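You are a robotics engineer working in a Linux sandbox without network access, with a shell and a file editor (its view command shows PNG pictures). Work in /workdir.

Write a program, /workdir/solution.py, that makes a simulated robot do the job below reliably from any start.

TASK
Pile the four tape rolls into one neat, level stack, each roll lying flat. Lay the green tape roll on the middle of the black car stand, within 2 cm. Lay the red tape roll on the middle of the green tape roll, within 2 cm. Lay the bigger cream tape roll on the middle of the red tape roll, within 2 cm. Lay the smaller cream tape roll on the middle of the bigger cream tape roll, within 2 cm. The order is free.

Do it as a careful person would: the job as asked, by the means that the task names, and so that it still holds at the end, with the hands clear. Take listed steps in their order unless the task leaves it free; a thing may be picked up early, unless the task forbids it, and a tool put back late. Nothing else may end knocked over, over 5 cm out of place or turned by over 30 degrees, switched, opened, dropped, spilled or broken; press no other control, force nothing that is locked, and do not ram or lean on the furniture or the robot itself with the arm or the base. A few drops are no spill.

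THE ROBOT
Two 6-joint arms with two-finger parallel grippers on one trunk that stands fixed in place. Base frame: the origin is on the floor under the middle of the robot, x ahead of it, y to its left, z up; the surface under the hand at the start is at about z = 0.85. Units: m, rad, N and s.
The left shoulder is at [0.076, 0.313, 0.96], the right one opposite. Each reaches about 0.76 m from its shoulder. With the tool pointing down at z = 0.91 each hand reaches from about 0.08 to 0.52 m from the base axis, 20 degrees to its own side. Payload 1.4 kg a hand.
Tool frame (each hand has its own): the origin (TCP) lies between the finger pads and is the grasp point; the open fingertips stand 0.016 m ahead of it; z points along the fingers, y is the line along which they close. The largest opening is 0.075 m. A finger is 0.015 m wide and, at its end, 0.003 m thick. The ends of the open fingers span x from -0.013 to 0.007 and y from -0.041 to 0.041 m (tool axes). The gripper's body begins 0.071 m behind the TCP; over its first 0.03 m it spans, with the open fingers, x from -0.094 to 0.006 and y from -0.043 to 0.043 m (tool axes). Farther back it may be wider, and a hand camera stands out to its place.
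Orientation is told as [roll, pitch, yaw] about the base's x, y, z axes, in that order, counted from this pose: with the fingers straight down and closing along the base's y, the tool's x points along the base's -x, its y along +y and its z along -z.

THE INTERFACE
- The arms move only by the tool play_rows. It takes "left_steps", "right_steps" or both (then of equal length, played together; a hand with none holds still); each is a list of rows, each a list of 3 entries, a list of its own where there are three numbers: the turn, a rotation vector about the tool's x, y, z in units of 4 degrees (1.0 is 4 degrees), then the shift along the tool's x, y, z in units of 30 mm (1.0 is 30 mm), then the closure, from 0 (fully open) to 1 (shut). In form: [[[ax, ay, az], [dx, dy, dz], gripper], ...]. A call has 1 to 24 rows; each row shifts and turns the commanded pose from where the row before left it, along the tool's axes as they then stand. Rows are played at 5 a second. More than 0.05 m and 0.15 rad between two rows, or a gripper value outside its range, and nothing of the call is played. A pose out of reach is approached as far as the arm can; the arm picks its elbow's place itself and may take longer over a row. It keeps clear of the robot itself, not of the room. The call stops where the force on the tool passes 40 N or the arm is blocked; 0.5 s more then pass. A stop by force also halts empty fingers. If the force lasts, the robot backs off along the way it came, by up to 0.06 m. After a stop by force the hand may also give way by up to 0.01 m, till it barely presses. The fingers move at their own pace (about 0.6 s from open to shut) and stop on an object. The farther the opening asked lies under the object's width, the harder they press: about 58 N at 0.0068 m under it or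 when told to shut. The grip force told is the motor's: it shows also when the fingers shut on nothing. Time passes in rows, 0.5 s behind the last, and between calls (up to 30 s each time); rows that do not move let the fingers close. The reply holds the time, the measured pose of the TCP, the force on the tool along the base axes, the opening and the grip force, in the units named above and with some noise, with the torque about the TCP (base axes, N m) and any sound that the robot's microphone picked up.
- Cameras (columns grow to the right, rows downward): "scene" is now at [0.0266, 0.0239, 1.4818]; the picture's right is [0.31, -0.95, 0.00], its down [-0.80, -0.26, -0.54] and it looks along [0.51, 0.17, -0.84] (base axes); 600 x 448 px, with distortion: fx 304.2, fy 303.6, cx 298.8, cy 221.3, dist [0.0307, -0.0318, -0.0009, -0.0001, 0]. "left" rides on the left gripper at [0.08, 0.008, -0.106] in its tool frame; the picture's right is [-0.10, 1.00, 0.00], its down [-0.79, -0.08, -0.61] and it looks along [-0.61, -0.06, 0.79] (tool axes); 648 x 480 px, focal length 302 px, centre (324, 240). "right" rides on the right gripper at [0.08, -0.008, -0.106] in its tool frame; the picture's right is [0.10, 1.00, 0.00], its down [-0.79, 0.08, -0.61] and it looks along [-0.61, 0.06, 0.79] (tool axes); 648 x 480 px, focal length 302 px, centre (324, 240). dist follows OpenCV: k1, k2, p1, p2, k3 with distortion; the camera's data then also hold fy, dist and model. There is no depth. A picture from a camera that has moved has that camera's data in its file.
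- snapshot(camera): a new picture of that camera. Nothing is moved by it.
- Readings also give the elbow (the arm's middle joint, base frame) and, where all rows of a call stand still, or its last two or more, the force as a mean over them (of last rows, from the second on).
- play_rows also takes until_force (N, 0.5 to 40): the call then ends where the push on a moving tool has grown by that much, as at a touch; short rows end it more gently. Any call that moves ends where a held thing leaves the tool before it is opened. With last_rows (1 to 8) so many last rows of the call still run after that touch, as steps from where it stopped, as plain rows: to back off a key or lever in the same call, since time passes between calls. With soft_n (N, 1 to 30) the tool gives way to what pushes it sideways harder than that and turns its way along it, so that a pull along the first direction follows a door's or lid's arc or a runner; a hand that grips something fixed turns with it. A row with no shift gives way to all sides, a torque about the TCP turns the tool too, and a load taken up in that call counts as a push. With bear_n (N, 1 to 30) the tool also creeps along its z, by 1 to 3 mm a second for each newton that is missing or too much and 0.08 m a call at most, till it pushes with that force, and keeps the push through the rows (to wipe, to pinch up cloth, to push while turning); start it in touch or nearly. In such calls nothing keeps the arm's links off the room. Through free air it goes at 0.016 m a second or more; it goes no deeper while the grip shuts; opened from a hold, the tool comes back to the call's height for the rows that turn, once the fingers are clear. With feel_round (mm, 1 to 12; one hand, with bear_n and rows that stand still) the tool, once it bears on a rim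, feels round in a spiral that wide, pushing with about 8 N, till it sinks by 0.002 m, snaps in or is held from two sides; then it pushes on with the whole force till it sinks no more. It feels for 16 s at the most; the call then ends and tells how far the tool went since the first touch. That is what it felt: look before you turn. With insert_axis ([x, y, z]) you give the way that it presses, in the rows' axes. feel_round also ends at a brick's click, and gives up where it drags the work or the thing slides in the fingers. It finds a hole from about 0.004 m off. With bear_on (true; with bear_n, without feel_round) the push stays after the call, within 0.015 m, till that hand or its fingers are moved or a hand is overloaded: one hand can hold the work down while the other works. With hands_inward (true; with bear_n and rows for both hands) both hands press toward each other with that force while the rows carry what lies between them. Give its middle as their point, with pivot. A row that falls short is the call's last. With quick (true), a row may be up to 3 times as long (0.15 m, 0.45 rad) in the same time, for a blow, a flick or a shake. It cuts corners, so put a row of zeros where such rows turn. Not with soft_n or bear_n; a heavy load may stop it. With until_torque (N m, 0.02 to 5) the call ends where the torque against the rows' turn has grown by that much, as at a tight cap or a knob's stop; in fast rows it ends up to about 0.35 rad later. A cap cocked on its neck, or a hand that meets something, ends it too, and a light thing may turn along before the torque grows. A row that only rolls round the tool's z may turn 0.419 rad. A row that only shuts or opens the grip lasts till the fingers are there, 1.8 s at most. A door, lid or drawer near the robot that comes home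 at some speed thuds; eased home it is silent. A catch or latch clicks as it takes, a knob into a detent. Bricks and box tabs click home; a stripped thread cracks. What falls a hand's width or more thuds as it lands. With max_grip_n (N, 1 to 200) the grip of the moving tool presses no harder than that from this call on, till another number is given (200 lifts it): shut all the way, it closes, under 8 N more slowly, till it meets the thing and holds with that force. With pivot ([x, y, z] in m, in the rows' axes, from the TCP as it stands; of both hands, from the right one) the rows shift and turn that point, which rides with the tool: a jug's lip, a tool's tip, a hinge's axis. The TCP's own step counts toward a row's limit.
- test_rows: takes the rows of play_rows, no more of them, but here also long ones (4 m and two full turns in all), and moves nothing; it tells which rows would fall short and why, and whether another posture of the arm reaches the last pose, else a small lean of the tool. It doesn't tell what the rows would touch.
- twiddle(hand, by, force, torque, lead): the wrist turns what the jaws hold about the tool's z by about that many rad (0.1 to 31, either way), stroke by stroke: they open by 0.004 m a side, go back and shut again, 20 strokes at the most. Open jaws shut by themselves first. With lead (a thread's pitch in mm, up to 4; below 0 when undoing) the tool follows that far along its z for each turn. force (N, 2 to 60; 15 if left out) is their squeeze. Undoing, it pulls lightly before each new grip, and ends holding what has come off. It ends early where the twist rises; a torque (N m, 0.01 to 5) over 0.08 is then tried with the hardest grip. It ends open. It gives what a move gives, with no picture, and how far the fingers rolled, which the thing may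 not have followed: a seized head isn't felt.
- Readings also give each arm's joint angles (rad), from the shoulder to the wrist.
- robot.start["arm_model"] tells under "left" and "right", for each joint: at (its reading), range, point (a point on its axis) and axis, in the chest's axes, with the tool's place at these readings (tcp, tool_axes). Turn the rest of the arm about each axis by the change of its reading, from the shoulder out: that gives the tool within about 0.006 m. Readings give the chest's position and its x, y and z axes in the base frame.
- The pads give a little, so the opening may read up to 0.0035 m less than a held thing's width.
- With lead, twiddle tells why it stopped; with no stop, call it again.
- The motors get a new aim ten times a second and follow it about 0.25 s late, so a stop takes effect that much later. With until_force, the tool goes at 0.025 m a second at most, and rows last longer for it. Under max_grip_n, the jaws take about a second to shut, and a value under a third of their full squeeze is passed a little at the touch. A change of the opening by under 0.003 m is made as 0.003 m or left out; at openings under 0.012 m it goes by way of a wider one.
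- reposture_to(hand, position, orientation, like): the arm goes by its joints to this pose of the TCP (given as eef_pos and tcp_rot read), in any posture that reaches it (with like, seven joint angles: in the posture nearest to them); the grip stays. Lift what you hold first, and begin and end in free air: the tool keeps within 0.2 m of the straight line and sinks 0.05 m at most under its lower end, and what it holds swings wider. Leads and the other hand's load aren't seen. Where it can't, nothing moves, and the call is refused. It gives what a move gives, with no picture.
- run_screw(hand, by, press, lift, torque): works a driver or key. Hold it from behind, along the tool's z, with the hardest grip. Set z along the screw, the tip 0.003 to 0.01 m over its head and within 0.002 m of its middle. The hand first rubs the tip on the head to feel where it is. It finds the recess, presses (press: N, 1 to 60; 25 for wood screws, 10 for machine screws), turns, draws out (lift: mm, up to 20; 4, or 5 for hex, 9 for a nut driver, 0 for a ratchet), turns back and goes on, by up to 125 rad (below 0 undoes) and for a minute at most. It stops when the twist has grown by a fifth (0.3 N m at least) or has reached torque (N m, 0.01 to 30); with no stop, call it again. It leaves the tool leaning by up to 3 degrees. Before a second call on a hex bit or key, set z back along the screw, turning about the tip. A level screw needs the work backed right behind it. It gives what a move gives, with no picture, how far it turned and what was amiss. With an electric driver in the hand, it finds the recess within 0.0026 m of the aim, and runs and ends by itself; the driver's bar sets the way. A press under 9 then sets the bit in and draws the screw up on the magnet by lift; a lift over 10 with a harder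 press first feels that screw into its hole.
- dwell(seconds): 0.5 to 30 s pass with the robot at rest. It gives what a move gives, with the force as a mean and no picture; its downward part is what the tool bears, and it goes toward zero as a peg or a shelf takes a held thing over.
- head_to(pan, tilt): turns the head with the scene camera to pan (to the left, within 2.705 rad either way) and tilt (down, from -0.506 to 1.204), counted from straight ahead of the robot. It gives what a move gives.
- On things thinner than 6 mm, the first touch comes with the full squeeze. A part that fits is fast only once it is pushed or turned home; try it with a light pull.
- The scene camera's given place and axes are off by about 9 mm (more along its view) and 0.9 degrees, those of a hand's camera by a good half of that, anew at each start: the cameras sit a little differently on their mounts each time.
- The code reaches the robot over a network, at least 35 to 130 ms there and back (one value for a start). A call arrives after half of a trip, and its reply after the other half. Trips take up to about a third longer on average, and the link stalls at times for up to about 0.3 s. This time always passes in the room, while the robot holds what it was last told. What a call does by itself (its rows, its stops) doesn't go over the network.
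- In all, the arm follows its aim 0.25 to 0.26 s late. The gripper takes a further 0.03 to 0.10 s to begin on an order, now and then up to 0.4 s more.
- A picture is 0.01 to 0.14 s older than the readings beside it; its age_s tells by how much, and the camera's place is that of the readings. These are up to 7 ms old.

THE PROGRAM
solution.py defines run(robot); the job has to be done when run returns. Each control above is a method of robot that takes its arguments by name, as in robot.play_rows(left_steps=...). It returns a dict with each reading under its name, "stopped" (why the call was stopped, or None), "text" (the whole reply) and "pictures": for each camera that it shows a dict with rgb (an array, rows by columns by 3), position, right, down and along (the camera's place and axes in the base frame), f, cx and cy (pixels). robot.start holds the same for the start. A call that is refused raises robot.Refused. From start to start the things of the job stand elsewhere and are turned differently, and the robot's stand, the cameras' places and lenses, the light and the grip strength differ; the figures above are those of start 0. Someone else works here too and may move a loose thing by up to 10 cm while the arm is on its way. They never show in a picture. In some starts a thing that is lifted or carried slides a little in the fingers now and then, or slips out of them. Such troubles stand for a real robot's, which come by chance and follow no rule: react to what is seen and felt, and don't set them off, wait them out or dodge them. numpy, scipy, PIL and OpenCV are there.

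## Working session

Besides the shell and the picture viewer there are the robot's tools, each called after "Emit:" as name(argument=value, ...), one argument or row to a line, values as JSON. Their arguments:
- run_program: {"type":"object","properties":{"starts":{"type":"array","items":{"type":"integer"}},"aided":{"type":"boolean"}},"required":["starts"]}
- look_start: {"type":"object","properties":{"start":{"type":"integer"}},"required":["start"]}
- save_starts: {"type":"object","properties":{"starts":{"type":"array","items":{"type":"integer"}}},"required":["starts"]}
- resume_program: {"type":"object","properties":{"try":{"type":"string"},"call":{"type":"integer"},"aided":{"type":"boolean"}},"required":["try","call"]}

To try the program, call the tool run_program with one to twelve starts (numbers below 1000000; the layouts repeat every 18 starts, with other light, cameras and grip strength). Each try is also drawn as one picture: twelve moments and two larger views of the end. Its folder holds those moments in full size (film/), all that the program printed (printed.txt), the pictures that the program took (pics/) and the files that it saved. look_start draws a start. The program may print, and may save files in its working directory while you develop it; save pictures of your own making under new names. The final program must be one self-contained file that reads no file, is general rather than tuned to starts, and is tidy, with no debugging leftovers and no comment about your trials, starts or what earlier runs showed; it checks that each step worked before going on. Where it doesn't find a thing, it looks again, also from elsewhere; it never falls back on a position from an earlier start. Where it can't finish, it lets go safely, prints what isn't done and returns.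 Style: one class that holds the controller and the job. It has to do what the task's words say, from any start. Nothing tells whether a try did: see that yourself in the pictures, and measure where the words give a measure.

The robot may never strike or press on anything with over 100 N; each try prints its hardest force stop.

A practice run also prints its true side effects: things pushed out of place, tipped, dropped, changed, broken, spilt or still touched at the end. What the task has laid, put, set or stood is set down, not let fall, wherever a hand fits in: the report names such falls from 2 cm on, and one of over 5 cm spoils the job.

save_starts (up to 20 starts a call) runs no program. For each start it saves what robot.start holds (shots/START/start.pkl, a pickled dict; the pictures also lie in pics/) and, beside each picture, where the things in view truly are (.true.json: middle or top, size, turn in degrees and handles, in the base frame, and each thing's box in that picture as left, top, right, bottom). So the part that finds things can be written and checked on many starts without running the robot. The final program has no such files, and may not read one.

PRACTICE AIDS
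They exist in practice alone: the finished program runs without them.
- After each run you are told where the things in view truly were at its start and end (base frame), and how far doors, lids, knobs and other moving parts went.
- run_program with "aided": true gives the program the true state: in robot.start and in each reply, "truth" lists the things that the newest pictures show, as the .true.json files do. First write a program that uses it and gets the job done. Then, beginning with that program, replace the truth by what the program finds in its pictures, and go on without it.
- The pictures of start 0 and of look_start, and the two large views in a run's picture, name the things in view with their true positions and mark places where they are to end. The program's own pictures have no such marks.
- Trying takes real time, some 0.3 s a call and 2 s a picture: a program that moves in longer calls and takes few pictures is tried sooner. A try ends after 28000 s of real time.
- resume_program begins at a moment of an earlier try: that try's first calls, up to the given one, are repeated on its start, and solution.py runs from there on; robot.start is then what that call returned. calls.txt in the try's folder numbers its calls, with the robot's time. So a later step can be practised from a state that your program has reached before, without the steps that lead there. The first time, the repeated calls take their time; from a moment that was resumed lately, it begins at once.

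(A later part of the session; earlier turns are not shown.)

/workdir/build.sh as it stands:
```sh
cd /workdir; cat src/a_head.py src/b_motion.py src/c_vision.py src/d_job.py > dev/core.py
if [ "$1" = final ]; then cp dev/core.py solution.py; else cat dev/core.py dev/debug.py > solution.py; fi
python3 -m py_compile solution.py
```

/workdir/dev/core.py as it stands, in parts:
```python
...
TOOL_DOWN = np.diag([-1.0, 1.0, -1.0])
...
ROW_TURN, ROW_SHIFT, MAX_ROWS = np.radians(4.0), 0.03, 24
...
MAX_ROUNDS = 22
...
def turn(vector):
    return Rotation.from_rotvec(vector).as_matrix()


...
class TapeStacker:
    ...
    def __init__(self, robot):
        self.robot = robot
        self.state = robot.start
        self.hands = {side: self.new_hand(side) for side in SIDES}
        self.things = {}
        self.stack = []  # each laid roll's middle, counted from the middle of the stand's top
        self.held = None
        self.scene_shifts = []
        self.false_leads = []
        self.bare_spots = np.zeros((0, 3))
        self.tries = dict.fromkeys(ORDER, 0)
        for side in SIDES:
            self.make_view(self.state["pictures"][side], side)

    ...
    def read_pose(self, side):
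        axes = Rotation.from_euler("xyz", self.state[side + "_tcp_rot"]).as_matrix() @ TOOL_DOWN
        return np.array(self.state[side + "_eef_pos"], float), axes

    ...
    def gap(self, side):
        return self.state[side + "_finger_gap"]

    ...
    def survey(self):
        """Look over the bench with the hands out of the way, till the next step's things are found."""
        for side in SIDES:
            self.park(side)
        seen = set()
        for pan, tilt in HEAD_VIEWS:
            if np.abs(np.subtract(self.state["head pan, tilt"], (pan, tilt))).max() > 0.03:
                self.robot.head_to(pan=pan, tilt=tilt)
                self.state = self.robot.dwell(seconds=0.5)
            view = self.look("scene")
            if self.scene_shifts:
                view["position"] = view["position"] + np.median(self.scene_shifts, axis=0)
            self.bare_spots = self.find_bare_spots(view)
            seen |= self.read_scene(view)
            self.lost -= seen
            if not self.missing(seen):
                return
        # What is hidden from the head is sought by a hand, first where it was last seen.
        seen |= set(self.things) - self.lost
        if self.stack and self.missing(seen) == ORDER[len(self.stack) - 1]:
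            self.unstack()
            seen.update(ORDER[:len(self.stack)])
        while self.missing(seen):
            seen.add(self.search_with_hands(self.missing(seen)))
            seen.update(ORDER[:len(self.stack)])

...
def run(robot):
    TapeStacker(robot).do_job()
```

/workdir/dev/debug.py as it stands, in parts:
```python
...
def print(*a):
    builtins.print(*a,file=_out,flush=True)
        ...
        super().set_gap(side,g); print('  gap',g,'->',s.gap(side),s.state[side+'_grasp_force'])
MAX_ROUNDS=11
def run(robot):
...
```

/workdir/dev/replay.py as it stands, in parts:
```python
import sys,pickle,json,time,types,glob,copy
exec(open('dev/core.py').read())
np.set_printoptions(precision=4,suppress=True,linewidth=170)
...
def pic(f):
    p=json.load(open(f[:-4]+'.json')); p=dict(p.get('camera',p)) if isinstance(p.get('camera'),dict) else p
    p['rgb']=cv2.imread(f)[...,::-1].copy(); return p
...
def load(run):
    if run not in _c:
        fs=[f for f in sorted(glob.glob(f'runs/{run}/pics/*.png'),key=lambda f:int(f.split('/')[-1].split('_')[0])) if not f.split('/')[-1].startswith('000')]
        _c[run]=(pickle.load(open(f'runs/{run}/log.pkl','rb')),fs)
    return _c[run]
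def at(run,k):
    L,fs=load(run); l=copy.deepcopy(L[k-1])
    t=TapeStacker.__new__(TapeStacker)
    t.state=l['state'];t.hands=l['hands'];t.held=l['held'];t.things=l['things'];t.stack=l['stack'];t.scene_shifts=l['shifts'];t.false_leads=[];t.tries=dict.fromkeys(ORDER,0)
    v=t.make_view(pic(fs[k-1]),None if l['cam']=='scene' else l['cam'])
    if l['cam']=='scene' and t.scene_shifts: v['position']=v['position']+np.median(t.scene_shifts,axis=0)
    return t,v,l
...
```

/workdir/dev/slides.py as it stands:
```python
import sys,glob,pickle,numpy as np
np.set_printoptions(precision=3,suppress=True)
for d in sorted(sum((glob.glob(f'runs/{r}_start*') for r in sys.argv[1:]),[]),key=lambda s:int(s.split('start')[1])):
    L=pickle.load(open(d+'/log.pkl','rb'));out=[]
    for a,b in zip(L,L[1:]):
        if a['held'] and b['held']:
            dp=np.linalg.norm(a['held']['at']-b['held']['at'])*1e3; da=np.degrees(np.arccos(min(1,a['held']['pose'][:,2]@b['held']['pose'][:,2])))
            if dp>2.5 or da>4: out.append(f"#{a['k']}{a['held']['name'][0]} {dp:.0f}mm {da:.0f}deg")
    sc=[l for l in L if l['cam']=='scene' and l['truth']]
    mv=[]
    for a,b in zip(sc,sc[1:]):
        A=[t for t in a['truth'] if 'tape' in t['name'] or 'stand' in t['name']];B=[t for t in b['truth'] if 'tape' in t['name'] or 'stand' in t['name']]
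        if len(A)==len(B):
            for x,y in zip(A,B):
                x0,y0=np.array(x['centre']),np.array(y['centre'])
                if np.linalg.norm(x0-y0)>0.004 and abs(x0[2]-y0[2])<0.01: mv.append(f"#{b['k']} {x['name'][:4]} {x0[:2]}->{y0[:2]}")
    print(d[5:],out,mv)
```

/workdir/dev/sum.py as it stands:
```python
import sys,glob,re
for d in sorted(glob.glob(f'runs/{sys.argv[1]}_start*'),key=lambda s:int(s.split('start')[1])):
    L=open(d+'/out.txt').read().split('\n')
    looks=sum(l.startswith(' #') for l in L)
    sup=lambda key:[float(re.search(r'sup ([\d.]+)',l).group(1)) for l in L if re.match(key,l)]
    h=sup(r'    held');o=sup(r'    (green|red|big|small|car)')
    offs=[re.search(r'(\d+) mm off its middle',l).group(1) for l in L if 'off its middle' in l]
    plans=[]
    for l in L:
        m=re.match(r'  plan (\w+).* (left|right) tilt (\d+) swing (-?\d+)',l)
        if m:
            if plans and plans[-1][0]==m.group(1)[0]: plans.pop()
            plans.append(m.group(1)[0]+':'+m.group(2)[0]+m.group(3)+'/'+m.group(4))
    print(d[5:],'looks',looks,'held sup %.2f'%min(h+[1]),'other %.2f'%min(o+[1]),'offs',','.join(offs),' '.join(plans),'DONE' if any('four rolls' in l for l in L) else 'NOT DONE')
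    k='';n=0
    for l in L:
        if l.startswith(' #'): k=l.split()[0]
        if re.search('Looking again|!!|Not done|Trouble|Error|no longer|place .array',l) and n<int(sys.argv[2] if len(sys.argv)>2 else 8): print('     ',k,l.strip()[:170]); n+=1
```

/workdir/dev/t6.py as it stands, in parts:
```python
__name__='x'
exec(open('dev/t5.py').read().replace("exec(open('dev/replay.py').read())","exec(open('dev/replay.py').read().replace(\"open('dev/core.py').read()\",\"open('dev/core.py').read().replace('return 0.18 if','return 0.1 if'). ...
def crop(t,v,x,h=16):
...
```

Emit:
run_program(
  starts=[14,15,24,32,33,50,25,27,29,35],
  aided=true,
)

```text
start 14: the program crashed; ended at 9 s after 6 calls; force stops 0; side effects: none; picture: runs/013_start14/film.png
truly, at the start (base frame, m): insulating tape middle [0.476, 0.16, 0.859], turned 9.0 degrees; car stand middle [0.479, -0.048, 0.876], turned 93.0 degrees; insulating tape middle [0.59, 0.207, 0.859], turned -16.0 degrees; masking tape roll middle [0.669, 0.219, 0.864], turned 148.0 degrees; lining tape roll middle [0.709, -0.086, 0.856], turned -17.0 degrees; front left wheel middle [0.737, -0.302, 0.88], turned to -0.0 degrees (shut 0.0, open 360.0); steering knuckle middle [0.742, -0.297, 0.881], turned to 0.0 degrees (shut 0.0, open 16.0); suspension arm middle [0.764, -0.278, 0.874], turned to -0.0 degrees (shut 0.0, open 7.0); servo lead middle [0.771, -0.363, 0.861], turned to -0.0 degrees (shut 0.0, open 50.0); suspension arm middle [0.805, -0.229, 0.874], turned to -0.0 degrees (shut 0.0, open 7.0); steering knuckle middle [0.818, -0.203, 0.881], turned to 0.0 degrees (shut 0.0, open 16.0); front right wheel middle [0.823, -0.198, 0.88], turned to 0.0 degrees (shut 0.0, open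 360.0)
truly, at the end (base frame, m): insulating tape middle [0.476, 0.16, 0.859], turned 9.0 degrees; car stand middle [0.479, -0.048, 0.876], turned 93.0 degrees; insulating tape middle [0.59, 0.207, 0.859], turned -16.0 degrees; masking tape roll middle [0.669, 0.219, 0.864], turned 148.0 degrees; lining tape roll middle [0.709, -0.086, 0.856], turned -17.0 degrees; spare wheel middle [0.615, 0.585, 0.863], turned -50.0 degrees; spare shock absorber middle [0.654, 0.488, 0.856], turned -78.0 degrees; spare wheel middle [0.6, 0.675, 0.863], turned -90.0 degrees
truly, parts that move: front left wheel turns from 0 (shut) to 360 (open) degrees: -0 at the start, -0 to -0 on the way, -0 at the end; steering knuckle turns from 0 (shut) to 16 (open) degrees: 0 at the start, 0 to 0 on the way, 0 at the end; suspension arm turns from 0 (shut) to 7 (open) degrees: -0 at the start, -0 to -0 on the way, -0 at the end; servo lead turns from 0 (shut) to 50 (open) degrees: -0 at the start, -0 to -0 on the way, -0 at the end; suspension arm turns from 0 (shut) to 7 (open) degrees: -0 at the start, -0 to -0 on the way, -0 at the end; steering knuckle turns from 0 (shut) to 16 (open) degrees: 0 at the start, 0 to 0 on the way, 0 at the end; front right wheel turns from 0 (shut) to 360 (open) degrees: 0 at the start, 0 to 0 on the way, 0 at the end
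Traceback (most recent call last):
  File "solution.py", line 1318, in run
    try: d.do_job()
         ~~~~~~~~^^
  File "solution.py", line 1239, in do_job
    if self.work_round():
       ~~~~~~~~~~~~~~~^^
  File "solution.py", line 1215, in work_round
    self.survey()
    ~~~~~~~~~~~^^
  File "solution.py", line 907, in survey
    self.lost -= seen
    ^^^^^^^^^
AttributeError: 'Debug' object has no attribute 'lost'

start 15: the program crashed; ended at 9 s after 6 calls; force stops 0; side effects: none; picture: runs/013_start15/film.png
truly, at the start (base frame, m): insulating tape middle [0.363, 0.072, 0.859], turned -155.0 degrees; car stand middle [0.412, -0.06, 0.876], turned -61.0 degrees; insulating tape middle [0.546, 0.194, 0.859], turned 142.0 degrees; masking tape roll middle [0.658, 0.044, 0.864], turned 62.0 degrees; lining tape roll middle [0.693, -0.134, 0.856], turned -12.0 degrees; M3 by 10 screw middle [0.563, -0.285, 0.852], turned 40.0 degrees; M3 by 8 screw middle [0.576, -0.268, 0.852], turned -70.0 degrees; front left wheel middle [0.687, -0.402, 0.88], turned to -0.0 degrees (shut 0.0, open 360.0); steering knuckle middle [0.692, -0.397, 0.881], turned to 0.0 degrees (shut 0.0, open 16.0); suspension arm middle [0.714, -0.378, 0.874], turned to -0.0 degrees (shut 0.0, open 7.0); suspension arm middle [0.755, -0.329, 0.874], turned to -0.0 degrees (shut 0.0, open 7.0); M3 by 12 screw middle [0.655, -0.051, 0.852], turned -15.0 degrees; M3 by 8 screw middle [0.636, -0.022, 0.852], turned 70.0 degrees; steering knuckle middle [0.768, -0.303, 0.881], turned to 0.0 degrees (shut 0.0, open 16.0); front right wheel middle [0.773, -0.298, 0.88], turned to 0.0 degrees (shut 0.0, open 360.0); pickup wheel middle [0.743, -0.144, 0.878], turned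 to -0.0 degrees (shut 0.0, open 360.0)
truly, at the end (base frame, m): insulating tape middle [0.363, 0.072, 0.859], turned -155.0 degrees; car stand middle [0.412, -0.06, 0.876], turned -61.0 degrees; insulating tape middle [0.546, 0.194, 0.859], turned 142.0 degrees; masking tape roll middle [0.658, 0.044, 0.864], turned 62.0 degrees; lining tape roll middle [0.693, -0.134, 0.856], turned -12.0 degrees; spare wheel middle [0.565, 0.485, 0.863], turned -50.0 degrees; spare wheel middle [0.55, 0.575, 0.863], turned -90.0 degrees; spare shock absorber middle [0.604, 0.388, 0.856], turned -78.0 degrees; spare wheel middle [0.645, 0.45, 0.863], turned 30.0 degrees; spare wheel middle [0.638, 0.555, 0.863], turned -10.0 degrees; spare shock absorber middle [0.663, 0.341, 0.856], turned -23.0 degrees; front left wheel middle [0.687, -0.402, 0.88], turned to -0.0 degrees (shut 0.0, open 360.0); steering knuckle middle [0.692, -0.397, 0.881], turned to 0.0 degrees (shut 0.0, open 16.0)
truly, parts that move: front left wheel turns from 0 (shut) to 360 (open) degrees: -0 at the start, -0 to -0 on the way, -0 at the end; steering knuckle turns from 0 (shut) to 16 (open) degrees: 0 at the start, 0 to 0 on the way, 0 at the end; suspension arm turns from 0 (shut) to 7 (open) degrees: -0 at the start, -0 to -0 on the way, -0 at the end; suspension arm turns from 0 (shut) to 7 (open) degrees: -0 at the start, -0 to -0 on the way, -0 at the end; steering knuckle turns from 0 (shut) to 16 (open) degrees: 0 at the start, 0 to 0 on the way, 0 at the end; front right wheel turns from 0 (shut) to 360 (open) degrees: 0 at the start, 0 to 0 on the way, 0 at the end; pickup wheel turns from 0 (shut) to 360 (open) degrees: -0 at the start, -0 to -0 on the way, -0 at the end; steering knuckle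 turns from 0 (shut) to 16 (open) degrees: 0 at the start, 0 to 0 on the way, 0 at the end
Traceback (most recent call last):
  File "solution.py", line 1318, in run
    try: d.do_job()
         ~~~~~~~~^^
  File "solution.py", line 1239, in do_job
    if self.work_round():
       ~~~~~~~~~~~~~~~^^
  File "solution.py", line 1215, in work_round
    self.survey()
    ~~~~~~~~~~~^^
  File "solution.py", line 907, in survey
    self.lost -= seen
    ^^^^^^^^^
AttributeError: 'Debug' object has no attribute 'lost'

start 24: the program crashed; ended at 7 s after 5 calls; force stops 0; side effects: none; picture: runs/013_start24/film.png
truly, at the start (base frame, m): insulating tape middle [0.384, 0.059, 0.859], turned -174.0 degrees; car stand middle [0.338, -0.126, 0.876], turned 144.0 degrees; insulating tape middle [0.527, 0.082, 0.859], turned 162.0 degrees; masking tape roll middle [0.622, 0.022, 0.864], turned 115.0 degrees; lining tape roll middle [0.686, -0.151, 0.856], turned 156.0 degrees; used cable tie middle [0.581, 0.313, 0.852], turned -70.0 degrees; spare shock absorber middle [0.605, 0.387, 0.856], turned -78.0 degrees; used cable tie middle [0.611, 0.302, 0.852], turned -20.0 degrees; used cable tie middle [0.641, 0.292, 0.852], turned 30.0 degrees; spare shock absorber middle [0.663, 0.341, 0.856], turned -23.0 degrees; spare wheel middle [0.55, 0.575, 0.863], turned -90.0 degrees; spare wheel middle [0.645, 0.45, 0.863], turned 30.0 degrees
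truly, at the end (base frame, m): insulating tape middle [0.384, 0.059, 0.859], turned -174.0 degrees; car stand middle [0.338, -0.126, 0.876], turned 144.0 degrees; insulating tape middle [0.527, 0.082, 0.859], turned 162.0 degrees; masking tape roll middle [0.622, 0.022, 0.864], turned 115.0 degrees; lining tape roll middle [0.686, -0.151, 0.856], turned 156.0 degrees; spare wheel middle [0.565, 0.485, 0.863], turned -50.0 degrees; spare wheel middle [0.55, 0.575, 0.863], turned -90.0 degrees; used cable tie middle [0.581, 0.313, 0.852], turned -70.0 degrees; spare shock absorber middle [0.605, 0.387, 0.856], turned -78.0 degrees; used cable tie middle [0.611, 0.302, 0.852], turned -20.0 degrees; spare wheel middle [0.645, 0.45, 0.863], turned 30.0 degrees; spare wheel middle [0.638, 0.555, 0.863], turned -10.0 degrees; used cable tie middle [0.641, 0.292, 0.852], turned 30.0 degrees; spare shock absorber middle [0.663, 0.341, 0.856], turned -23.0 degrees; front left wheel middle [0.687, -0.402, 0.88], turned to -0.0 degrees (shut 0.0, open 360.0)
truly, parts that move: front left wheel turns from 0 (shut) to 360 (open) degrees: -0 at the start, -0 to -0 on the way, -0 at the end
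Traceback (most recent call last):
  File "solution.py", line 1318, in run
    try: d.do_job()
         ~~~~~~~~^^
  File "solution.py", line 1239, in do_job
    if self.work_round():
       ~~~~~~~~~~~~~~~^^
  File "solution.py", line 1215, in work_round
    self.survey()
    ~~~~~~~~~~~^^
  File "solution.py", line 907, in survey
    self.lost -= seen
    ^^^^^^^^^
AttributeError: 'Debug' object has no attribute 'lost'

start 32: the program crashed; ended at 9 s after 6 calls; force stops 0; side effects: none; picture: runs/013_start32/film.png
truly, at the start (base frame, m): insulating tape middle [0.476, 0.16, 0.859], turned 9.0 degrees; car stand middle [0.479, -0.048, 0.876], turned 93.0 degrees; insulating tape middle [0.59, 0.207, 0.859], turned -16.0 degrees; masking tape roll middle [0.669, 0.219, 0.864], turned 148.0 degrees; lining tape roll middle [0.709, -0.086, 0.856], turned -17.0 degrees; front left wheel middle [0.737, -0.302, 0.88], turned to -0.0 degrees (shut 0.0, open 360.0); steering knuckle middle [0.742, -0.297, 0.881], turned to 0.0 degrees (shut 0.0, open 16.0); suspension arm middle [0.764, -0.278, 0.874], turned to -0.0 degrees (shut 0.0, open 7.0); servo lead middle [0.771, -0.363, 0.861], turned to -0.0 degrees (shut 0.0, open 50.0); suspension arm middle [0.805, -0.229, 0.874], turned to -0.0 degrees (shut 0.0, open 7.0); steering knuckle middle [0.818, -0.203, 0.881], turned to 0.0 degrees (shut 0.0, open 16.0); front right wheel middle [0.823, -0.198, 0.88], turned to 0.0 degrees (shut 0.0, open 360.0)
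truly, at the end (base frame, m): insulating tape middle [0.476, 0.16, 0.859], turned 9.0 degrees; car stand middle [0.479, -0.048, 0.876], turned 93.0 degrees; insulating tape middle [0.59, 0.207, 0.859], turned -16.0 degrees; masking tape roll middle [0.669, 0.219, 0.864], turned 148.0 degrees; lining tape roll middle [0.709, -0.086, 0.856], turned -17.0 degrees; spare wheel middle [0.615, 0.585, 0.863], turned -50.0 degrees; spare shock absorber middle [0.654, 0.488, 0.856], turned -78.0 degrees; spare wheel middle [0.6, 0.675, 0.863], turned -90.0 degrees
truly, parts that move: front left wheel turns from 0 (shut) to 360 (open) degrees: -0 at the start, -0 to -0 on the way, -0 at the end; steering knuckle turns from 0 (shut) to 16 (open) degrees: 0 at the start, 0 to 0 on the way, 0 at the end; suspension arm turns from 0 (shut) to 7 (open) degrees: -0 at the start, -0 to -0 on the way, -0 at the end; servo lead turns from 0 (shut) to 50 (open) degrees: -0 at the start, -0 to -0 on the way, -0 at the end; suspension arm turns from 0 (shut) to 7 (open) degrees: -0 at the start, -0 to -0 on the way, -0 at the end; steering knuckle turns from 0 (shut) to 16 (open) degrees: 0 at the start, 0 to 0 on the way, 0 at the end; front right wheel turns from 0 (shut) to 360 (open) degrees: 0 at the start, 0 to 0 on the way, 0 at the end
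Traceback (most recent call last):
  File "solution.py", line 1318, in run
    try: d.do_job()
         ~~~~~~~~^^
  File "solution.py", line 1239, in do_job
    if self.work_round():
       ~~~~~~~~~~~~~~~^^
  File "solution.py", line 1215, in work_round
    self.survey()
    ~~~~~~~~~~~^^
  File "solution.py", line 907, in survey
    self.lost -= seen
    ^^^^^^^^^
AttributeError: 'Debug' object has no attribute 'lost'

start 33: the program crashed; ended at 10 s after 7 calls; force stops 0; side effects: none; picture: runs/013_start33/film.png
truly, at the start (base frame, m): insulating tape middle [0.363, 0.072, 0.859], turned -155.0 degrees; car stand middle [0.412, -0.06, 0.876], turned -61.0 degrees; insulating tape middle [0.546, 0.194, 0.859], turned 142.0 degrees; masking tape roll middle [0.658, 0.044, 0.864], turned 62.0 degrees; lining tape roll middle [0.693, -0.134, 0.856], turned -12.0 degrees; M3 by 10 screw middle [0.563, -0.285, 0.852], turned 40.0 degrees; used cable tie middle [0.581, 0.314, 0.852], turned -70.0 degrees; M3 by 8 screw middle [0.576, -0.268, 0.852], turned -70.0 degrees; spare wheel middle [0.565, 0.485, 0.863], turned -50.0 degrees; spare shock absorber middle [0.663, 0.341, 0.856], turned -23.0 degrees; spare wheel middle [0.55, 0.575, 0.863], turned -90.0 degrees; spare wheel middle [0.638, 0.555, 0.863], turned -10.0 degrees; M3 by 12 screw middle [0.655, -0.051, 0.852], turned -15.0 degrees; M3 by 8 screw middle [0.636, -0.022, 0.852], turned 70.0 degrees; steering knuckle middle [0.768, -0.303, 0.881], turned to 0.0 degrees (shut 0.0, open 16.0); front right wheel middle [0.773, -0.298, 0.88], turned to 0.0 degrees (shut 0.0, open 360.0)
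truly, at the end (base frame, m): insulating tape middle [0.363, 0.072, 0.859], turned -155.0 degrees; car stand middle [0.412, -0.06, 0.876], turned -61.0 degrees; insulating tape middle [0.546, 0.194, 0.859], turned 142.0 degrees; masking tape roll middle [0.658, 0.044, 0.864], turned 62.0 degrees; lining tape roll middle [0.693, -0.134, 0.856], turned -12.0 degrees; spare wheel middle [0.565, 0.485, 0.863], turned -50.0 degrees; spare wheel middle [0.55, 0.575, 0.863], turned -90.0 degrees; used cable tie middle [0.581, 0.314, 0.852], turned -70.0 degrees; M3 by 10 screw middle [0.563, -0.285, 0.852], turned 40.0 degrees; spare shock absorber middle [0.604, 0.388, 0.856], turned -78.0 degrees; M3 by 8 screw middle [0.576, -0.268, 0.852], turned -70.0 degrees; spare wheel middle [0.645, 0.45, 0.863], turned 30.0 degrees; spare wheel middle [0.638, 0.555, 0.863], turned -10.0 degrees; spare shock absorber middle [0.663, 0.341, 0.856], turned -23.0 degrees; front left wheel middle [0.687, -0.402, 0.88], turned to -0.0 degrees (shut 0.0, open 360.0)
truly, parts that move: steering knuckle turns from 0 (shut) to 16 (open) degrees: 0 at the start, 0 to 0 on the way, 0 at the end; front right wheel turns from 0 (shut) to 360 (open) degrees: 0 at the start, 0 to 0 on the way, 0 at the end; pickup wheel turns from 0 (shut) to 360 (open) degrees: -0 at the start, -0 to -0 on the way, -0 at the end; front left wheel turns from 0 (shut) to 360 (open) degrees: -0 at the start, -0 to -0 on the way, -0 at the end
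Traceback (most recent call last):
  File "solution.py", line 1318, in run
    try: d.do_job()
         ~~~~~~~~^^
  File "solution.py", line 1239, in do_job
    if self.work_round():
       ~~~~~~~~~~~~~~~^^
  File "solution.py", line 1215, in work_round
    self.survey()
    ~~~~~~~~~~~^^
  File "solution.py", line 907, in survey
    self.lost -= seen
    ^^^^^^^^^
AttributeError: 'Debug' object has no attribute 'lost'

start 50: the program crashed; ended at 9 s after 6 calls; force stops 0; side effects: none; picture: runs/013_start50/film.png
truly, at the start (base frame, m): insulating tape middle [0.476, 0.16, 0.859], turned 9.0 degrees; car stand middle [0.479, -0.048, 0.876], turned 93.0 degrees; insulating tape middle [0.59, 0.207, 0.859], turned -16.0 degrees; masking tape roll middle [0.669, 0.219, 0.864], turned 148.0 degrees; lining tape roll middle [0.709, -0.086, 0.856], turned -17.0 degrees; front left wheel middle [0.737, -0.302, 0.88], turned to -0.0 degrees (shut 0.0, open 360.0); steering knuckle middle [0.742, -0.297, 0.881], turned to 0.0 degrees (shut 0.0, open 16.0); suspension arm middle [0.764, -0.278, 0.874], turned to -0.0 degrees (shut 0.0, open 7.0); servo lead middle [0.771, -0.363, 0.861], turned to -0.0 degrees (shut 0.0, open 50.0); suspension arm middle [0.805, -0.229, 0.874], turned to -0.0 degrees (shut 0.0, open 7.0); steering knuckle middle [0.818, -0.203, 0.881], turned to 0.0 degrees (shut 0.0, open 16.0); front right wheel middle [0.823, -0.198, 0.88], turned to 0.0 degrees (shut 0.0, open 360.0)
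truly, at the end (base frame, m): insulating tape middle [0.476, 0.16, 0.859], turned 9.0 degrees; car stand middle [0.479, -0.048, 0.876], turned 93.0 degrees; insulating tape middle [0.59, 0.207, 0.859], turned -16.0 degrees; masking tape roll middle [0.669, 0.219, 0.864], turned 148.0 degrees; lining tape roll middle [0.709, -0.086, 0.856], turned -17.0 degrees; spare wheel middle [0.615, 0.585, 0.863], turned -50.0 degrees; spare shock absorber middle [0.654, 0.488, 0.856], turned -78.0 degrees; spare wheel middle [0.6, 0.675, 0.863], turned -90.0 degrees
truly, parts that move: front left wheel turns from 0 (shut) to 360 (open) degrees: -0 at the start, -0 to -0 on the way, -0 at the end; steering knuckle turns from 0 (shut) to 16 (open) degrees: 0 at the start, 0 to 0 on the way, 0 at the end; suspension arm turns from 0 (shut) to 7 (open) degrees: -0 at the start, -0 to -0 on the way, -0 at the end; servo lead turns from 0 (shut) to 50 (open) degrees: -0 at the start, -0 to -0 on the way, -0 at the end; suspension arm turns from 0 (shut) to 7 (open) degrees: -0 at the start, -0 to -0 on the way, -0 at the end; steering knuckle turns from 0 (shut) to 16 (open) degrees: 0 at the start, 0 to 0 on the way, 0 at the end; front right wheel turns from 0 (shut) to 360 (open) degrees: 0 at the start, 0 to 0 on the way, 0 at the end
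Traceback (most recent call last):
  File "solution.py", line 1318, in run
    try: d.do_job()
         ~~~~~~~~^^
  File "solution.py", line 1239, in do_job
    if self.work_round():
       ~~~~~~~~~~~~~~~^^
  File "solution.py", line 1215, in work_round
    self.survey()
    ~~~~~~~~~~~^^
  File "solution.py", line 907, in survey
    self.lost -= seen
    ^^^^^^^^^
AttributeError: 'Debug' object has no attribute 'lost'

start 25: the program crashed; ended at 8 s after 6 calls; force stops 0; side effects: none; picture: runs/013_start25/film.png
truly, at the start (base frame, m): insulating tape middle [0.444, 0.179, 0.859], turned -178.0 degrees; car stand middle [0.494, -0.036, 0.876], turned 83.0 degrees; insulating tape middle [0.586, 0.223, 0.859], turned -22.0 degrees; masking tape roll middle [0.681, 0.149, 0.864], turned 70.0 degrees; lining tape roll middle [0.646, -0.06, 0.856], turned -42.0 degrees; front left wheel middle [0.737, -0.302, 0.88], turned to -0.0 degrees (shut 0.0, open 360.0); suspension arm middle [0.764, -0.278, 0.874], turned to -0.0 degrees (shut 0.0, open 7.0); suspension arm middle [0.805, -0.229, 0.874], turned to -0.0 degrees (shut 0.0, open 7.0); spare wheel middle [0.615, 0.585, 0.863], turned -50.0 degrees; front right wheel middle [0.823, -0.198, 0.88], turned to 0.0 degrees (shut 0.0, open 360.0); used cable tie middle [0.631, 0.414, 0.852], turned -70.0 degrees; spare wheel middle [0.6, 0.675, 0.863], turned -90.0 degrees
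truly, at the end (base frame, m): insulating tape middle [0.444, 0.179, 0.859], turned -178.0 degrees; car stand middle [0.494, -0.036, 0.876], turned 83.0 degrees; insulating tape middle [0.586, 0.223, 0.859], turned -22.0 degrees; masking tape roll middle [0.681, 0.149, 0.864], turned 70.0 degrees; lining tape roll middle [0.646, -0.06, 0.856], turned -42.0 degrees; used cable tie middle [0.631, 0.414, 0.852], turned -70.0 degrees; spare wheel middle [0.615, 0.585, 0.863], turned -50.0 degrees; spare shock absorber middle [0.654, 0.488, 0.856], turned -78.0 degrees; spare wheel middle [0.6, 0.675, 0.863], turned -90.0 degrees
truly, parts that move: front left wheel turns from 0 (shut) to 360 (open) degrees: -0 at the start, -0 to -0 on the way, -0 at the end; suspension arm turns from 0 (shut) to 7 (open) degrees: -0 at the start, -0 to -0 on the way, -0 at the end; suspension arm turns from 0 (shut) to 7 (open) degrees: -0 at the start, -0 to -0 on the way, -0 at the end; front right wheel turns from 0 (shut) to 360 (open) degrees: 0 at the start, 0 to 0 on the way, 0 at the end
Traceback (most recent call last):
  File "solution.py", line 1318, in run
    try: d.do_job()
         ~~~~~~~~^^
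  File "solution.py", line 1239, in do_job
    if self.work_round():
       ~~~~~~~~~~~~~~~^^
  File "solution.py", line 1215, in work_round
    self.survey()
    ~~~~~~~~~~~^^
  File "solution.py", line 907, in survey
    self.lost -= seen
    ^^^^^^^^^
AttributeError: 'Debug' object has no attribute 'lost'

start 27: the program crashed; ended at 10 s after 7 calls; force stops 0; side effects: none; picture: runs/013_start27/film.png
truly, at the start (base frame, m): insulating tape middle [0.33, 0.12, 0.859], turned -51.0 degrees; car stand middle [0.382, -0.134, 0.876], turned 100.0 degrees; insulating tape middle [0.517, 0.11, 0.859], turned 158.0 degrees; masking tape roll middle [0.659, -0.07, 0.864], turned -41.0 degrees; lining tape roll middle [0.594, -0.012, 0.856], turned 176.0 degrees; M3 by 10 screw middle [0.563, -0.235, 0.852], turned 40.0 degrees; used cable tie middle [0.581, 0.364, 0.852], turned -70.0 degrees; M3 by 8 screw middle [0.576, -0.218, 0.852], turned -70.0 degrees; spare shock absorber middle [0.663, 0.391, 0.856], turned -23.0 degrees; spare wheel middle [0.565, 0.535, 0.863], turned -50.0 degrees; front left wheel middle [0.687, -0.352, 0.88], turned to -0.0 degrees (shut 0.0, open 360.0); suspension arm middle [0.714, -0.328, 0.874], turned to -0.0 degrees (shut 0.0, open 7.0); spare wheel middle [0.645, 0.5, 0.863], turned 30.0 degrees; spare wheel middle [0.55, 0.625, 0.863], turned -90.0 degrees; M3 by 8 screw middle [0.636, 0.028, 0.852], turned 70.0 degrees; steering knuckle middle [0.768, -0.253, 0.881], turned to 0.0 degrees (shut 0.0, open 16.0)
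truly, at the end (base frame, m): insulating tape middle [0.33, 0.12, 0.859], turned -51.0 degrees; car stand middle [0.382, -0.134, 0.876], turned 100.0 degrees; insulating tape middle [0.517, 0.11, 0.859], turned 158.0 degrees; masking tape roll middle [0.659, -0.07, 0.864], turned -41.0 degrees; lining tape roll middle [0.594, -0.012, 0.856], turned 176.0 degrees; spare wheel middle [0.565, 0.535, 0.863], turned -50.0 degrees; used cable tie middle [0.581, 0.364, 0.852], turned -70.0 degrees; spare shock absorber middle [0.604, 0.438, 0.856], turned -78.0 degrees; spare wheel middle [0.55, 0.625, 0.863], turned -90.0 degrees; M3 by 10 screw middle [0.563, -0.235, 0.852], turned 40.0 degrees; M3 by 8 screw middle [0.576, -0.218, 0.852], turned -70.0 degrees; spare wheel middle [0.645, 0.5, 0.863], turned 30.0 degrees; spare shock absorber middle [0.663, 0.391, 0.856], turned -23.0 degrees; spare wheel middle [0.638, 0.605, 0.863], turned -10.0 degrees; front left wheel middle [0.687, -0.352, 0.88], turned to -0.0 degrees (shut 0.0, open 360.0)
truly, parts that move: front left wheel turns from 0 (shut) to 360 (open) degrees: -0 at the start, -0 to -0 on the way, -0 at the end; suspension arm turns from 0 (shut) to 7 (open) degrees: -0 at the start, -0 to -0 on the way, -0 at the end; steering knuckle turns from 0 (shut) to 16 (open) degrees: 0 at the start, 0 to 0 on the way, 0 at the end; front right wheel turns from 0 (shut) to 360 (open) degrees: 0 at the start, 0 to 0 on the way, 0 at the end; pickup wheel turns from 0 (shut) to 360 (open) degrees: -0 at the start, -0 to -0 on the way, -0 at the end
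Traceback (most recent call last):
  File "solution.py", line 1318, in run
    try: d.do_job()
         ~~~~~~~~^^
  File "solution.py", line 1239, in do_job
    if self.work_round():
       ~~~~~~~~~~~~~~~^^
  File "solution.py", line 1215, in work_round
    self.survey()
    ~~~~~~~~~~~^^
  File "solution.py", line 907, in survey
    self.lost -= seen
    ^^^^^^^^^
AttributeError: 'Debug' object has no attribute 'lost'

start 29: the program crashed; ended at 7 s after 5 calls; force stops 0; side effects: none; picture: runs/013_start29/film.png
truly, at the start (base frame, m): insulating tape middle [0.385, 0.1, 0.859], turned 23.0 degrees; car stand middle [0.495, -0.162, 0.876], turned 168.0 degrees; insulating tape middle [0.568, 0.132, 0.859], turned -95.0 degrees; masking tape roll middle [0.6, -0.071, 0.864], turned 174.0 degrees; lining tape roll middle [0.618, -0.003, 0.856], turned -82.0 degrees; spare wheel middle [0.615, 0.485, 0.863], turned -50.0 degrees; spare wheel middle [0.6, 0.575, 0.863], turned -90.0 degrees; spare shock absorber middle [0.655, 0.387, 0.856], turned -78.0 degrees; used cable tie middle [0.631, 0.313, 0.852], turned -70.0 degrees
truly, at the end (base frame, m): insulating tape middle [0.385, 0.1, 0.859], turned 23.0 degrees; car stand middle [0.495, -0.162, 0.876], turned 168.0 degrees; insulating tape middle [0.568, 0.132, 0.859], turned -95.0 degrees; masking tape roll middle [0.6, -0.071, 0.864], turned 174.0 degrees; lining tape roll middle [0.618, -0.003, 0.856], turned -82.0 degrees; spare wheel middle [0.615, 0.485, 0.863], turned -50.0 degrees; spare wheel middle [0.6, 0.575, 0.863], turned -90.0 degrees; spare shock absorber middle [0.655, 0.387, 0.856], turned -78.0 degrees
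Traceback (most recent call last):
  File "solution.py", line 1318, in run
    try: d.do_job()
         ~~~~~~~~^^
  File "solution.py", line 1239, in do_job
    if self.work_round():
       ~~~~~~~~~~~~~~~^^
  File "solution.py", line 1215, in work_round
    self.survey()
    ~~~~~~~~~~~^^
  File "solution.py", line 907, in survey
    self.lost -= seen
    ^^^^^^^^^
AttributeError: 'Debug' object has no attribute 'lost'

start 35: the program crashed; ended at 8 s after 6 calls; force stops 0; side effects: none; picture: runs/013_start35/film.png
truly, at the start (base frame, m): insulating tape middle [0.417, 0.208, 0.859], turned -127.0 degrees; car stand middle [0.434, 0.021, 0.876], turned 162.0 degrees; insulating tape middle [0.573, 0.176, 0.859], turned -96.0 degrees; masking tape roll middle [0.686, 0.15, 0.864], turned -158.0 degrees; lining tape roll middle [0.678, -0.047, 0.856], turned -128.0 degrees; M3 by 10 screw middle [0.663, -0.185, 0.852], turned 40.0 degrees; front left wheel middle [0.787, -0.302, 0.88], turned to -0.0 degrees (shut 0.0, open 360.0); steering knuckle middle [0.792, -0.297, 0.881], turned to 0.0 degrees (shut 0.0, open 16.0); suspension arm middle [0.814, -0.278, 0.874], turned to -0.0 degrees (shut 0.0, open 7.0); servo lead middle [0.821, -0.363, 0.861], turned to -0.0 degrees (shut 0.0, open 50.0)
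truly, at the end (base frame, m): insulating tape middle [0.417, 0.208, 0.859], turned -127.0 degrees; car stand middle [0.434, 0.021, 0.876], turned 162.0 degrees; insulating tape middle [0.573, 0.176, 0.859], turned -96.0 degrees; masking tape roll middle [0.686, 0.15, 0.864], turned -158.0 degrees; lining tape roll middle [0.678, -0.047, 0.856], turned -128.0 degrees
truly, parts that move: front left wheel turns from 0 (shut) to 360 (open) degrees: -0 at the start, -0 to -0 on the way, -0 at the end; steering knuckle turns from 0 (shut) to 16 (open) degrees: 0 at the start, 0 to 0 on the way, 0 at the end; suspension arm turns from 0 (shut) to 7 (open) degrees: -0 at the start, -0 to -0 on the way, -0 at the end; servo lead turns from 0 (shut) to 50 (open) degrees: -0 at the start, -0 to -0 on the way, -0 at the end
Traceback (most recent call last):
  File "solution.py", line 1318, in run
    try: d.do_job()
         ~~~~~~~~^^
  File "solution.py", line 1239, in do_job
    if self.work_round():
       ~~~~~~~~~~~~~~~^^
  File "solution.py", line 1215, in work_round
    self.survey()
    ~~~~~~~~~~~^^
  File "solution.py", line 907, in survey
    self.lost -= seen
    ^^^^^^^^^
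AttributeError: 'Debug' object has no attribute 'lost'
```

```bash
cd /workdir && python3 dev/sum.py 013 12; python3 dev/slides.py 013
```

```text
013_start14 looks 1 held sup 1.00 other 1.00 offs   NOT DONE
      #1 AttributeError: 'Debug' object has no attribute 'lost'
013_start15 looks 1 held sup 1.00 other 1.00 offs   NOT DONE
      #1 AttributeError: 'Debug' object has no attribute 'lost'
013_start24 looks 1 held sup 1.00 other 1.00 offs   NOT DONE
      #1 AttributeError: 'Debug' object has no attribute 'lost'
013_start25 looks 1 held sup 1.00 other 1.00 offs   NOT DONE
      #1 AttributeError: 'Debug' object has no attribute 'lost'
013_start27 looks 1 held sup 1.00 other 1.00 offs   NOT DONE
      #1 AttributeError: 'Debug' object has no attribute 'lost'
013_start29 looks 1 held sup 1.00 other 1.00 offs   NOT DONE
      #1 AttributeError: 'Debug' object has no attribute 'lost'
013_start32 looks 1 held sup 1.00 other 1.00 offs   NOT DONE
      #1 AttributeError: 'Debug' object has no attribute 'lost'
013_start33 looks 1 held sup 1.00 other 1.00 offs   NOT DONE
      #1 AttributeError: 'Debug' object has no attribute 'lost'
013_start35 looks 1 held sup 1.00 other 1.00 offs   NOT DONE
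      #1 AttributeError: 'Debug' object has no attribute 'lost'
013_start50 looks 1 held sup 1.00 other 1.00 offs   NOT DONE
      #1 AttributeError: 'Debug' object has no attribute 'lost'
013_start14 [] []
013_start15 [] []
013_start24 [] []
013_start25 [] []
013_start27 [] []
013_start29 [] []
013_start32 [] []
013_start33 [] []
013_start35 [] []
013_start50 [] []
```

```bash
cd /workdir && python3 - <<'EOF'
def rep(s,a,b):
    assert a in s,a
    return s.replace(a,b)
p='src/b_motion.py'; s=open(p).read()
s=rep(s,"        self.false_leads = []\n","        self.lost = set()  # things that a hand didn't find where they were last seen\n        self.false_leads = []\n")
open(p,'w').write(s)
s=open('dev/replay.py').read()
s=rep(s,"t.false_leads=[];","t.false_leads=[];t.lost=set();")
open('dev/replay.py','w').write(s)
s=open('dev/debug.py').read()
s=rep(s,"MAX_ROUNDS=11","MAX_ROUNDS=9")
open('dev/debug.py','w').write(s)
EOF
sh build.sh; rm -rf runs/013_*/pics runs/013_*/film
cat > dev/smoke.py <<'EOF'
# replays a logged run's pictures through solution.py with a kinematic stand-in robot, to catch plain bugs
import sys,pickle,os,types
src=open('dev/core.py').read(); exec(src)
exec('def pic'+open('dev/replay.py').read().split('def pic')[1].split('def at(')[0].replace('json.load','__import__("json").load').replace('glob.glob','__import__("glob").glob'))
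class R:
    class Refused(Exception): pass
    def __init__(s,n):
        s.start=pickle.load(open(f'shots/{n}/start.pkl','rb')); s.st=dict(s.start,stopped=None,text=''); s.n=0
    def pose(s,side): return np.array(s.st[side+'_eef_pos']),Rotation.from_euler('xyz',s.st[side+'_tcp_rot']).as_matrix()@TOOL_DOWN
    def play_rows(s,max_grip_n=None,**kw):
        (k,rows),=kw.items(); side=k[:-6]; p,a=s.pose(side); assert 1<=len(rows)<=24
        for t,d,g in rows:
            assert np.linalg.norm(t)*ROW_TURN<0.15 and np.linalg.norm(d)*0.03<0.05 and 0<=g<=1
            p=p+a@np.array(d)*0.03; a=a@turn(np.array(t)*ROW_TURN)
        s.st=dict(s.st); s.st[side+'_eef_pos']=p; s.st[side+'_tcp_rot']=Rotation.from_matrix(a@TOOL_DOWN).as_euler('xyz'); s.st[side+'_finger_gap']=0.075*(1-g); s.n+=1
        return s.st
    def dwell(s,seconds): return s.st
    def head_to(s,pan,tilt): s.st=dict(s.st); s.st['head pan, tilt']=[pan,tilt]; return s.st
    def snapshot(s,camera): return s.start
r=R(int(sys.argv[1])); MAX_ROUNDS=4; run(r); print('calls',r.n)
EOF
python3 dev/smoke.py 14; python3 -m pyflakes dev/core.py 2>/dev/null | head
```

```text
Looking again: the fingers don't get round the green roll.
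Looking again: the fingers don't get round the green roll.
Looking again: the fingers don't get round the green roll.
Looking again: the fingers don't get round the green roll.
Not done: laying the green roll, the red roll, the big cream roll, the small cream roll.
calls 120
```

```bash
cd /workdir && ls && cat build.sh && wc -l src/*.py solution.py && cat src/a_head.py
```

```text
__pycache__
build.sh
dev
pics
runs
shots
solution.py
src
src_v1
src_v2
start0
tools_list.py
cd /workdir; cat src/a_head.py src/b_motion.py src/c_vision.py src/d_job.py > dev/core.py
if [ "$1" = final ]; then cp dev/core.py solution.py; else cat dev/core.py dev/debug.py > solution.py; fi
python3 -m py_compile solution.py
   127 src/a_head.py
   334 src/b_motion.py
   365 src/c_vision.py
   425 src/d_job.py
  1321 solution.py
  2572 total
"""Stack four tape rolls on the car stand: green, red, big cream, small cream.

The scene camera finds the things roughly. Every grasp and every setting down is then
steered with the hand's own camera, by fitting the things' shapes to the picture's edges.
"""
import cv2
import numpy as np
from scipy.spatial.transform import Rotation

# The things (m). A roll's core is the dark disc or the card tube seen on its face.
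BENCH_Z = 0.85
STAND = "car stand"
STAND_HEIGHT = 0.052
# Plates of the stand: half length, half width, corner radius, lower and upper height.
STAND_PLATES = ((0.054, 0.038, 0.008, 0.045, 0.052), (0.0615, 0.0475, 0.010, 0.0, 0.006))
ROLLS = {
    "green roll": dict(radius=0.031, height=0.019, core=0.0205, hole=0.017, tint="green"),
    "red roll": dict(radius=0.031, height=0.019, core=0.0205, hole=0.017, tint="red"),
    "big cream roll": dict(radius=0.021, height=0.028, core=0.0127, hole=None, tint="cream"),
    "small cream roll": dict(radius=0.014, height=0.013, core=0.0078, hole=None, tint="cream"),
}
ORDER = list(ROLLS)
WORK_AREA = ((0.24, 0.82), (-0.50, 0.50))
FARTHEST_STAND = 0.68

# The hand (tool frame, m).
SIDES = {"left": 1.0, "right": -1.0}
TOOL_DOWN = np.diag([-1.0, 1.0, -1.0])
MAX_GAP = 0.075
FINGER_TIP = np.array([0.0065, 0.0016, 0.0155])
PAD_POINT = np.array([0.0, 0.0, 0.008])
# Corners of one finger, with y counted outward from its pad.
FINGER_HULL = np.array([[0.006, 0.0, 0.016], [0.006, 0.003, 0.016], [-0.006, 0.0, 0.016],
                        [0.006, 0.019, -0.040], [0.006, 0.025, -0.058], [0.006, 0.0, -0.058],
                        [-0.080, 0.0, -0.060]])
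RAIL_EDGE = np.array([[0.006, -0.065, -0.056], [0.006, 0.065, -0.056]])
# Balls (x, y, z, radius) that cover the hand behind its fingers: camera, stalk, rails, motor.
HAND_BALLS = np.array([[0.087, 0.0, -0.115, 0.019], [0.055, 0.0, -0.128, 0.012],
                       [0.020, 0.0, -0.133, 0.012], [-0.008, 0.0, -0.078, 0.020],
                       [-0.008, 0.048, -0.068, 0.020], [-0.008, -0.048, -0.068, 0.020],
                       [-0.065, 0.040, -0.078, 0.028], [-0.065, -0.040, -0.078, 0.028],
                       [-0.044, 0.0, -0.110, 0.040], [-0.044, 0.0, -0.166, 0.045]])
ROW_TURN, ROW_SHIFT, MAX_ROWS = np.radians(4.0), 0.03, 24

# The arm (m): its upright axis, its links, and the wrist's place in the tool frame.
ARM_AXIS = np.array([0.06, 0.30, 0.96])
SHOULDER_OUT, UPPER_ARM, FOREARM, FOREARM_BEND, WRIST_LINK = 0.02, 0.264, 0.2522, 0.2402, 0.074
WRIST_POINT = np.array([-0.044, 0.0, -0.1663])
WRIST_PITCH_LIMIT, WRIST_ROLL_LIMIT, ELBOW_LIMIT = 1.536, 2.059, 3.054
JOINT_SLACK = np.array([2.0, 9.0, 8.0, 5.0, 1.5, 1.0]) * 1e-3  # how far (rad) each joint trails its aim
LEAST_REACH = 0.004  # spare reach that every aim keeps

# Choices.
TILTS = np.radians([12, 18, 24, 29, 33, 37, 40, 43, 46, 48, 50, 52])
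SWINGS = np.radians([0, -12, 12, -25, 25, -40, 40, -55, 55])
PARK, PARK_LOADED = np.array([0.27, 0.42, 1.02]), np.array([0.39, 0.30, 0.98])
HEAD_VIEWS = ((0.0, 0.92), (0.3, 0.8), (-0.3, 1.0))
HOVER, SET_BACK = 0.075, 0.025
DRAG_TILT, DRAG_ROLL, DRAG_WAY = np.radians(59), np.radians(45), 0.04
STRETCH_PER_ROW = 0.4  # change of 1 / sqrt(spare reach)
GRIP_FORCE, PAD_GIVE = 20.0, 0.001
SEARCH_SPOTS = ((0.44, 0.30, 1.07), (0.44, 0.10, 1.07), (0.28, 0.10, 1.07))
REACHES = (6, 5, 4, 3, 2.5, 2, 2, 2)  # how far (px) each round of a fit looks for edges
MAX_ROUNDS = 22

UP = np.array([0.0, 0.0, 1.0])


def turn(vector):
    return Rotation.from_rotvec(vector).as_matrix()


def turn_vector(matrix):
    return Rotation.from_matrix(matrix).as_rotvec()


def squared_up(matrix):
    """The nearest exact rotation."""
    return Rotation.from_matrix(matrix).as_matrix()


def camera_axes(picture):
    return squared_up(np.array([picture["right"], picture["down"], picture["along"]], float).T)


def turn_between(a, b):
    """The shortest turn that takes the unit vector a to b."""
    axis = np.cross(a, b)
    size = np.linalg.norm(axis)
    return turn(axis / max(size, 1e-9) * np.arctan2(size, a @ b))


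def unit(vector):
    return vector / np.maximum(np.linalg.norm(vector, axis=-1, keepdims=True), 1e-9)


def ramp(value, low, high):
    return np.clip((value - low) / (high - low), 0.0, 1.0)


def grid(*axes):
    return np.stack(np.meshgrid(*axes, indexing="ij"), -1).reshape(-1, len(axes))


def around(reach, step):
    """Offsets from -reach to reach, with zero among them."""
    count = int(round(reach / step))
    return np.arange(-count, count + 1) * step


def tool_axes(heading, tilt):
    """The tool leaning outward by tilt toward a heading, its fingers closing level."""
    heading, tilt = np.broadcast_arrays(heading, tilt)
    angles = np.c_[-tilt.ravel(), heading.ravel()]
    return Rotation.from_euler("yz", angles).as_matrix().reshape(heading.shape + (3, 3)) @ TOOL_DOWN


def slant(thing):
    """The angle between a thing's axis and the upright."""
    return np.arccos(min(abs(thing["pose"][2, 2]), 1.0))


def apart(a, b):
    """Level distance between two points."""
    return float(np.linalg.norm((a - b)[:2]))
```

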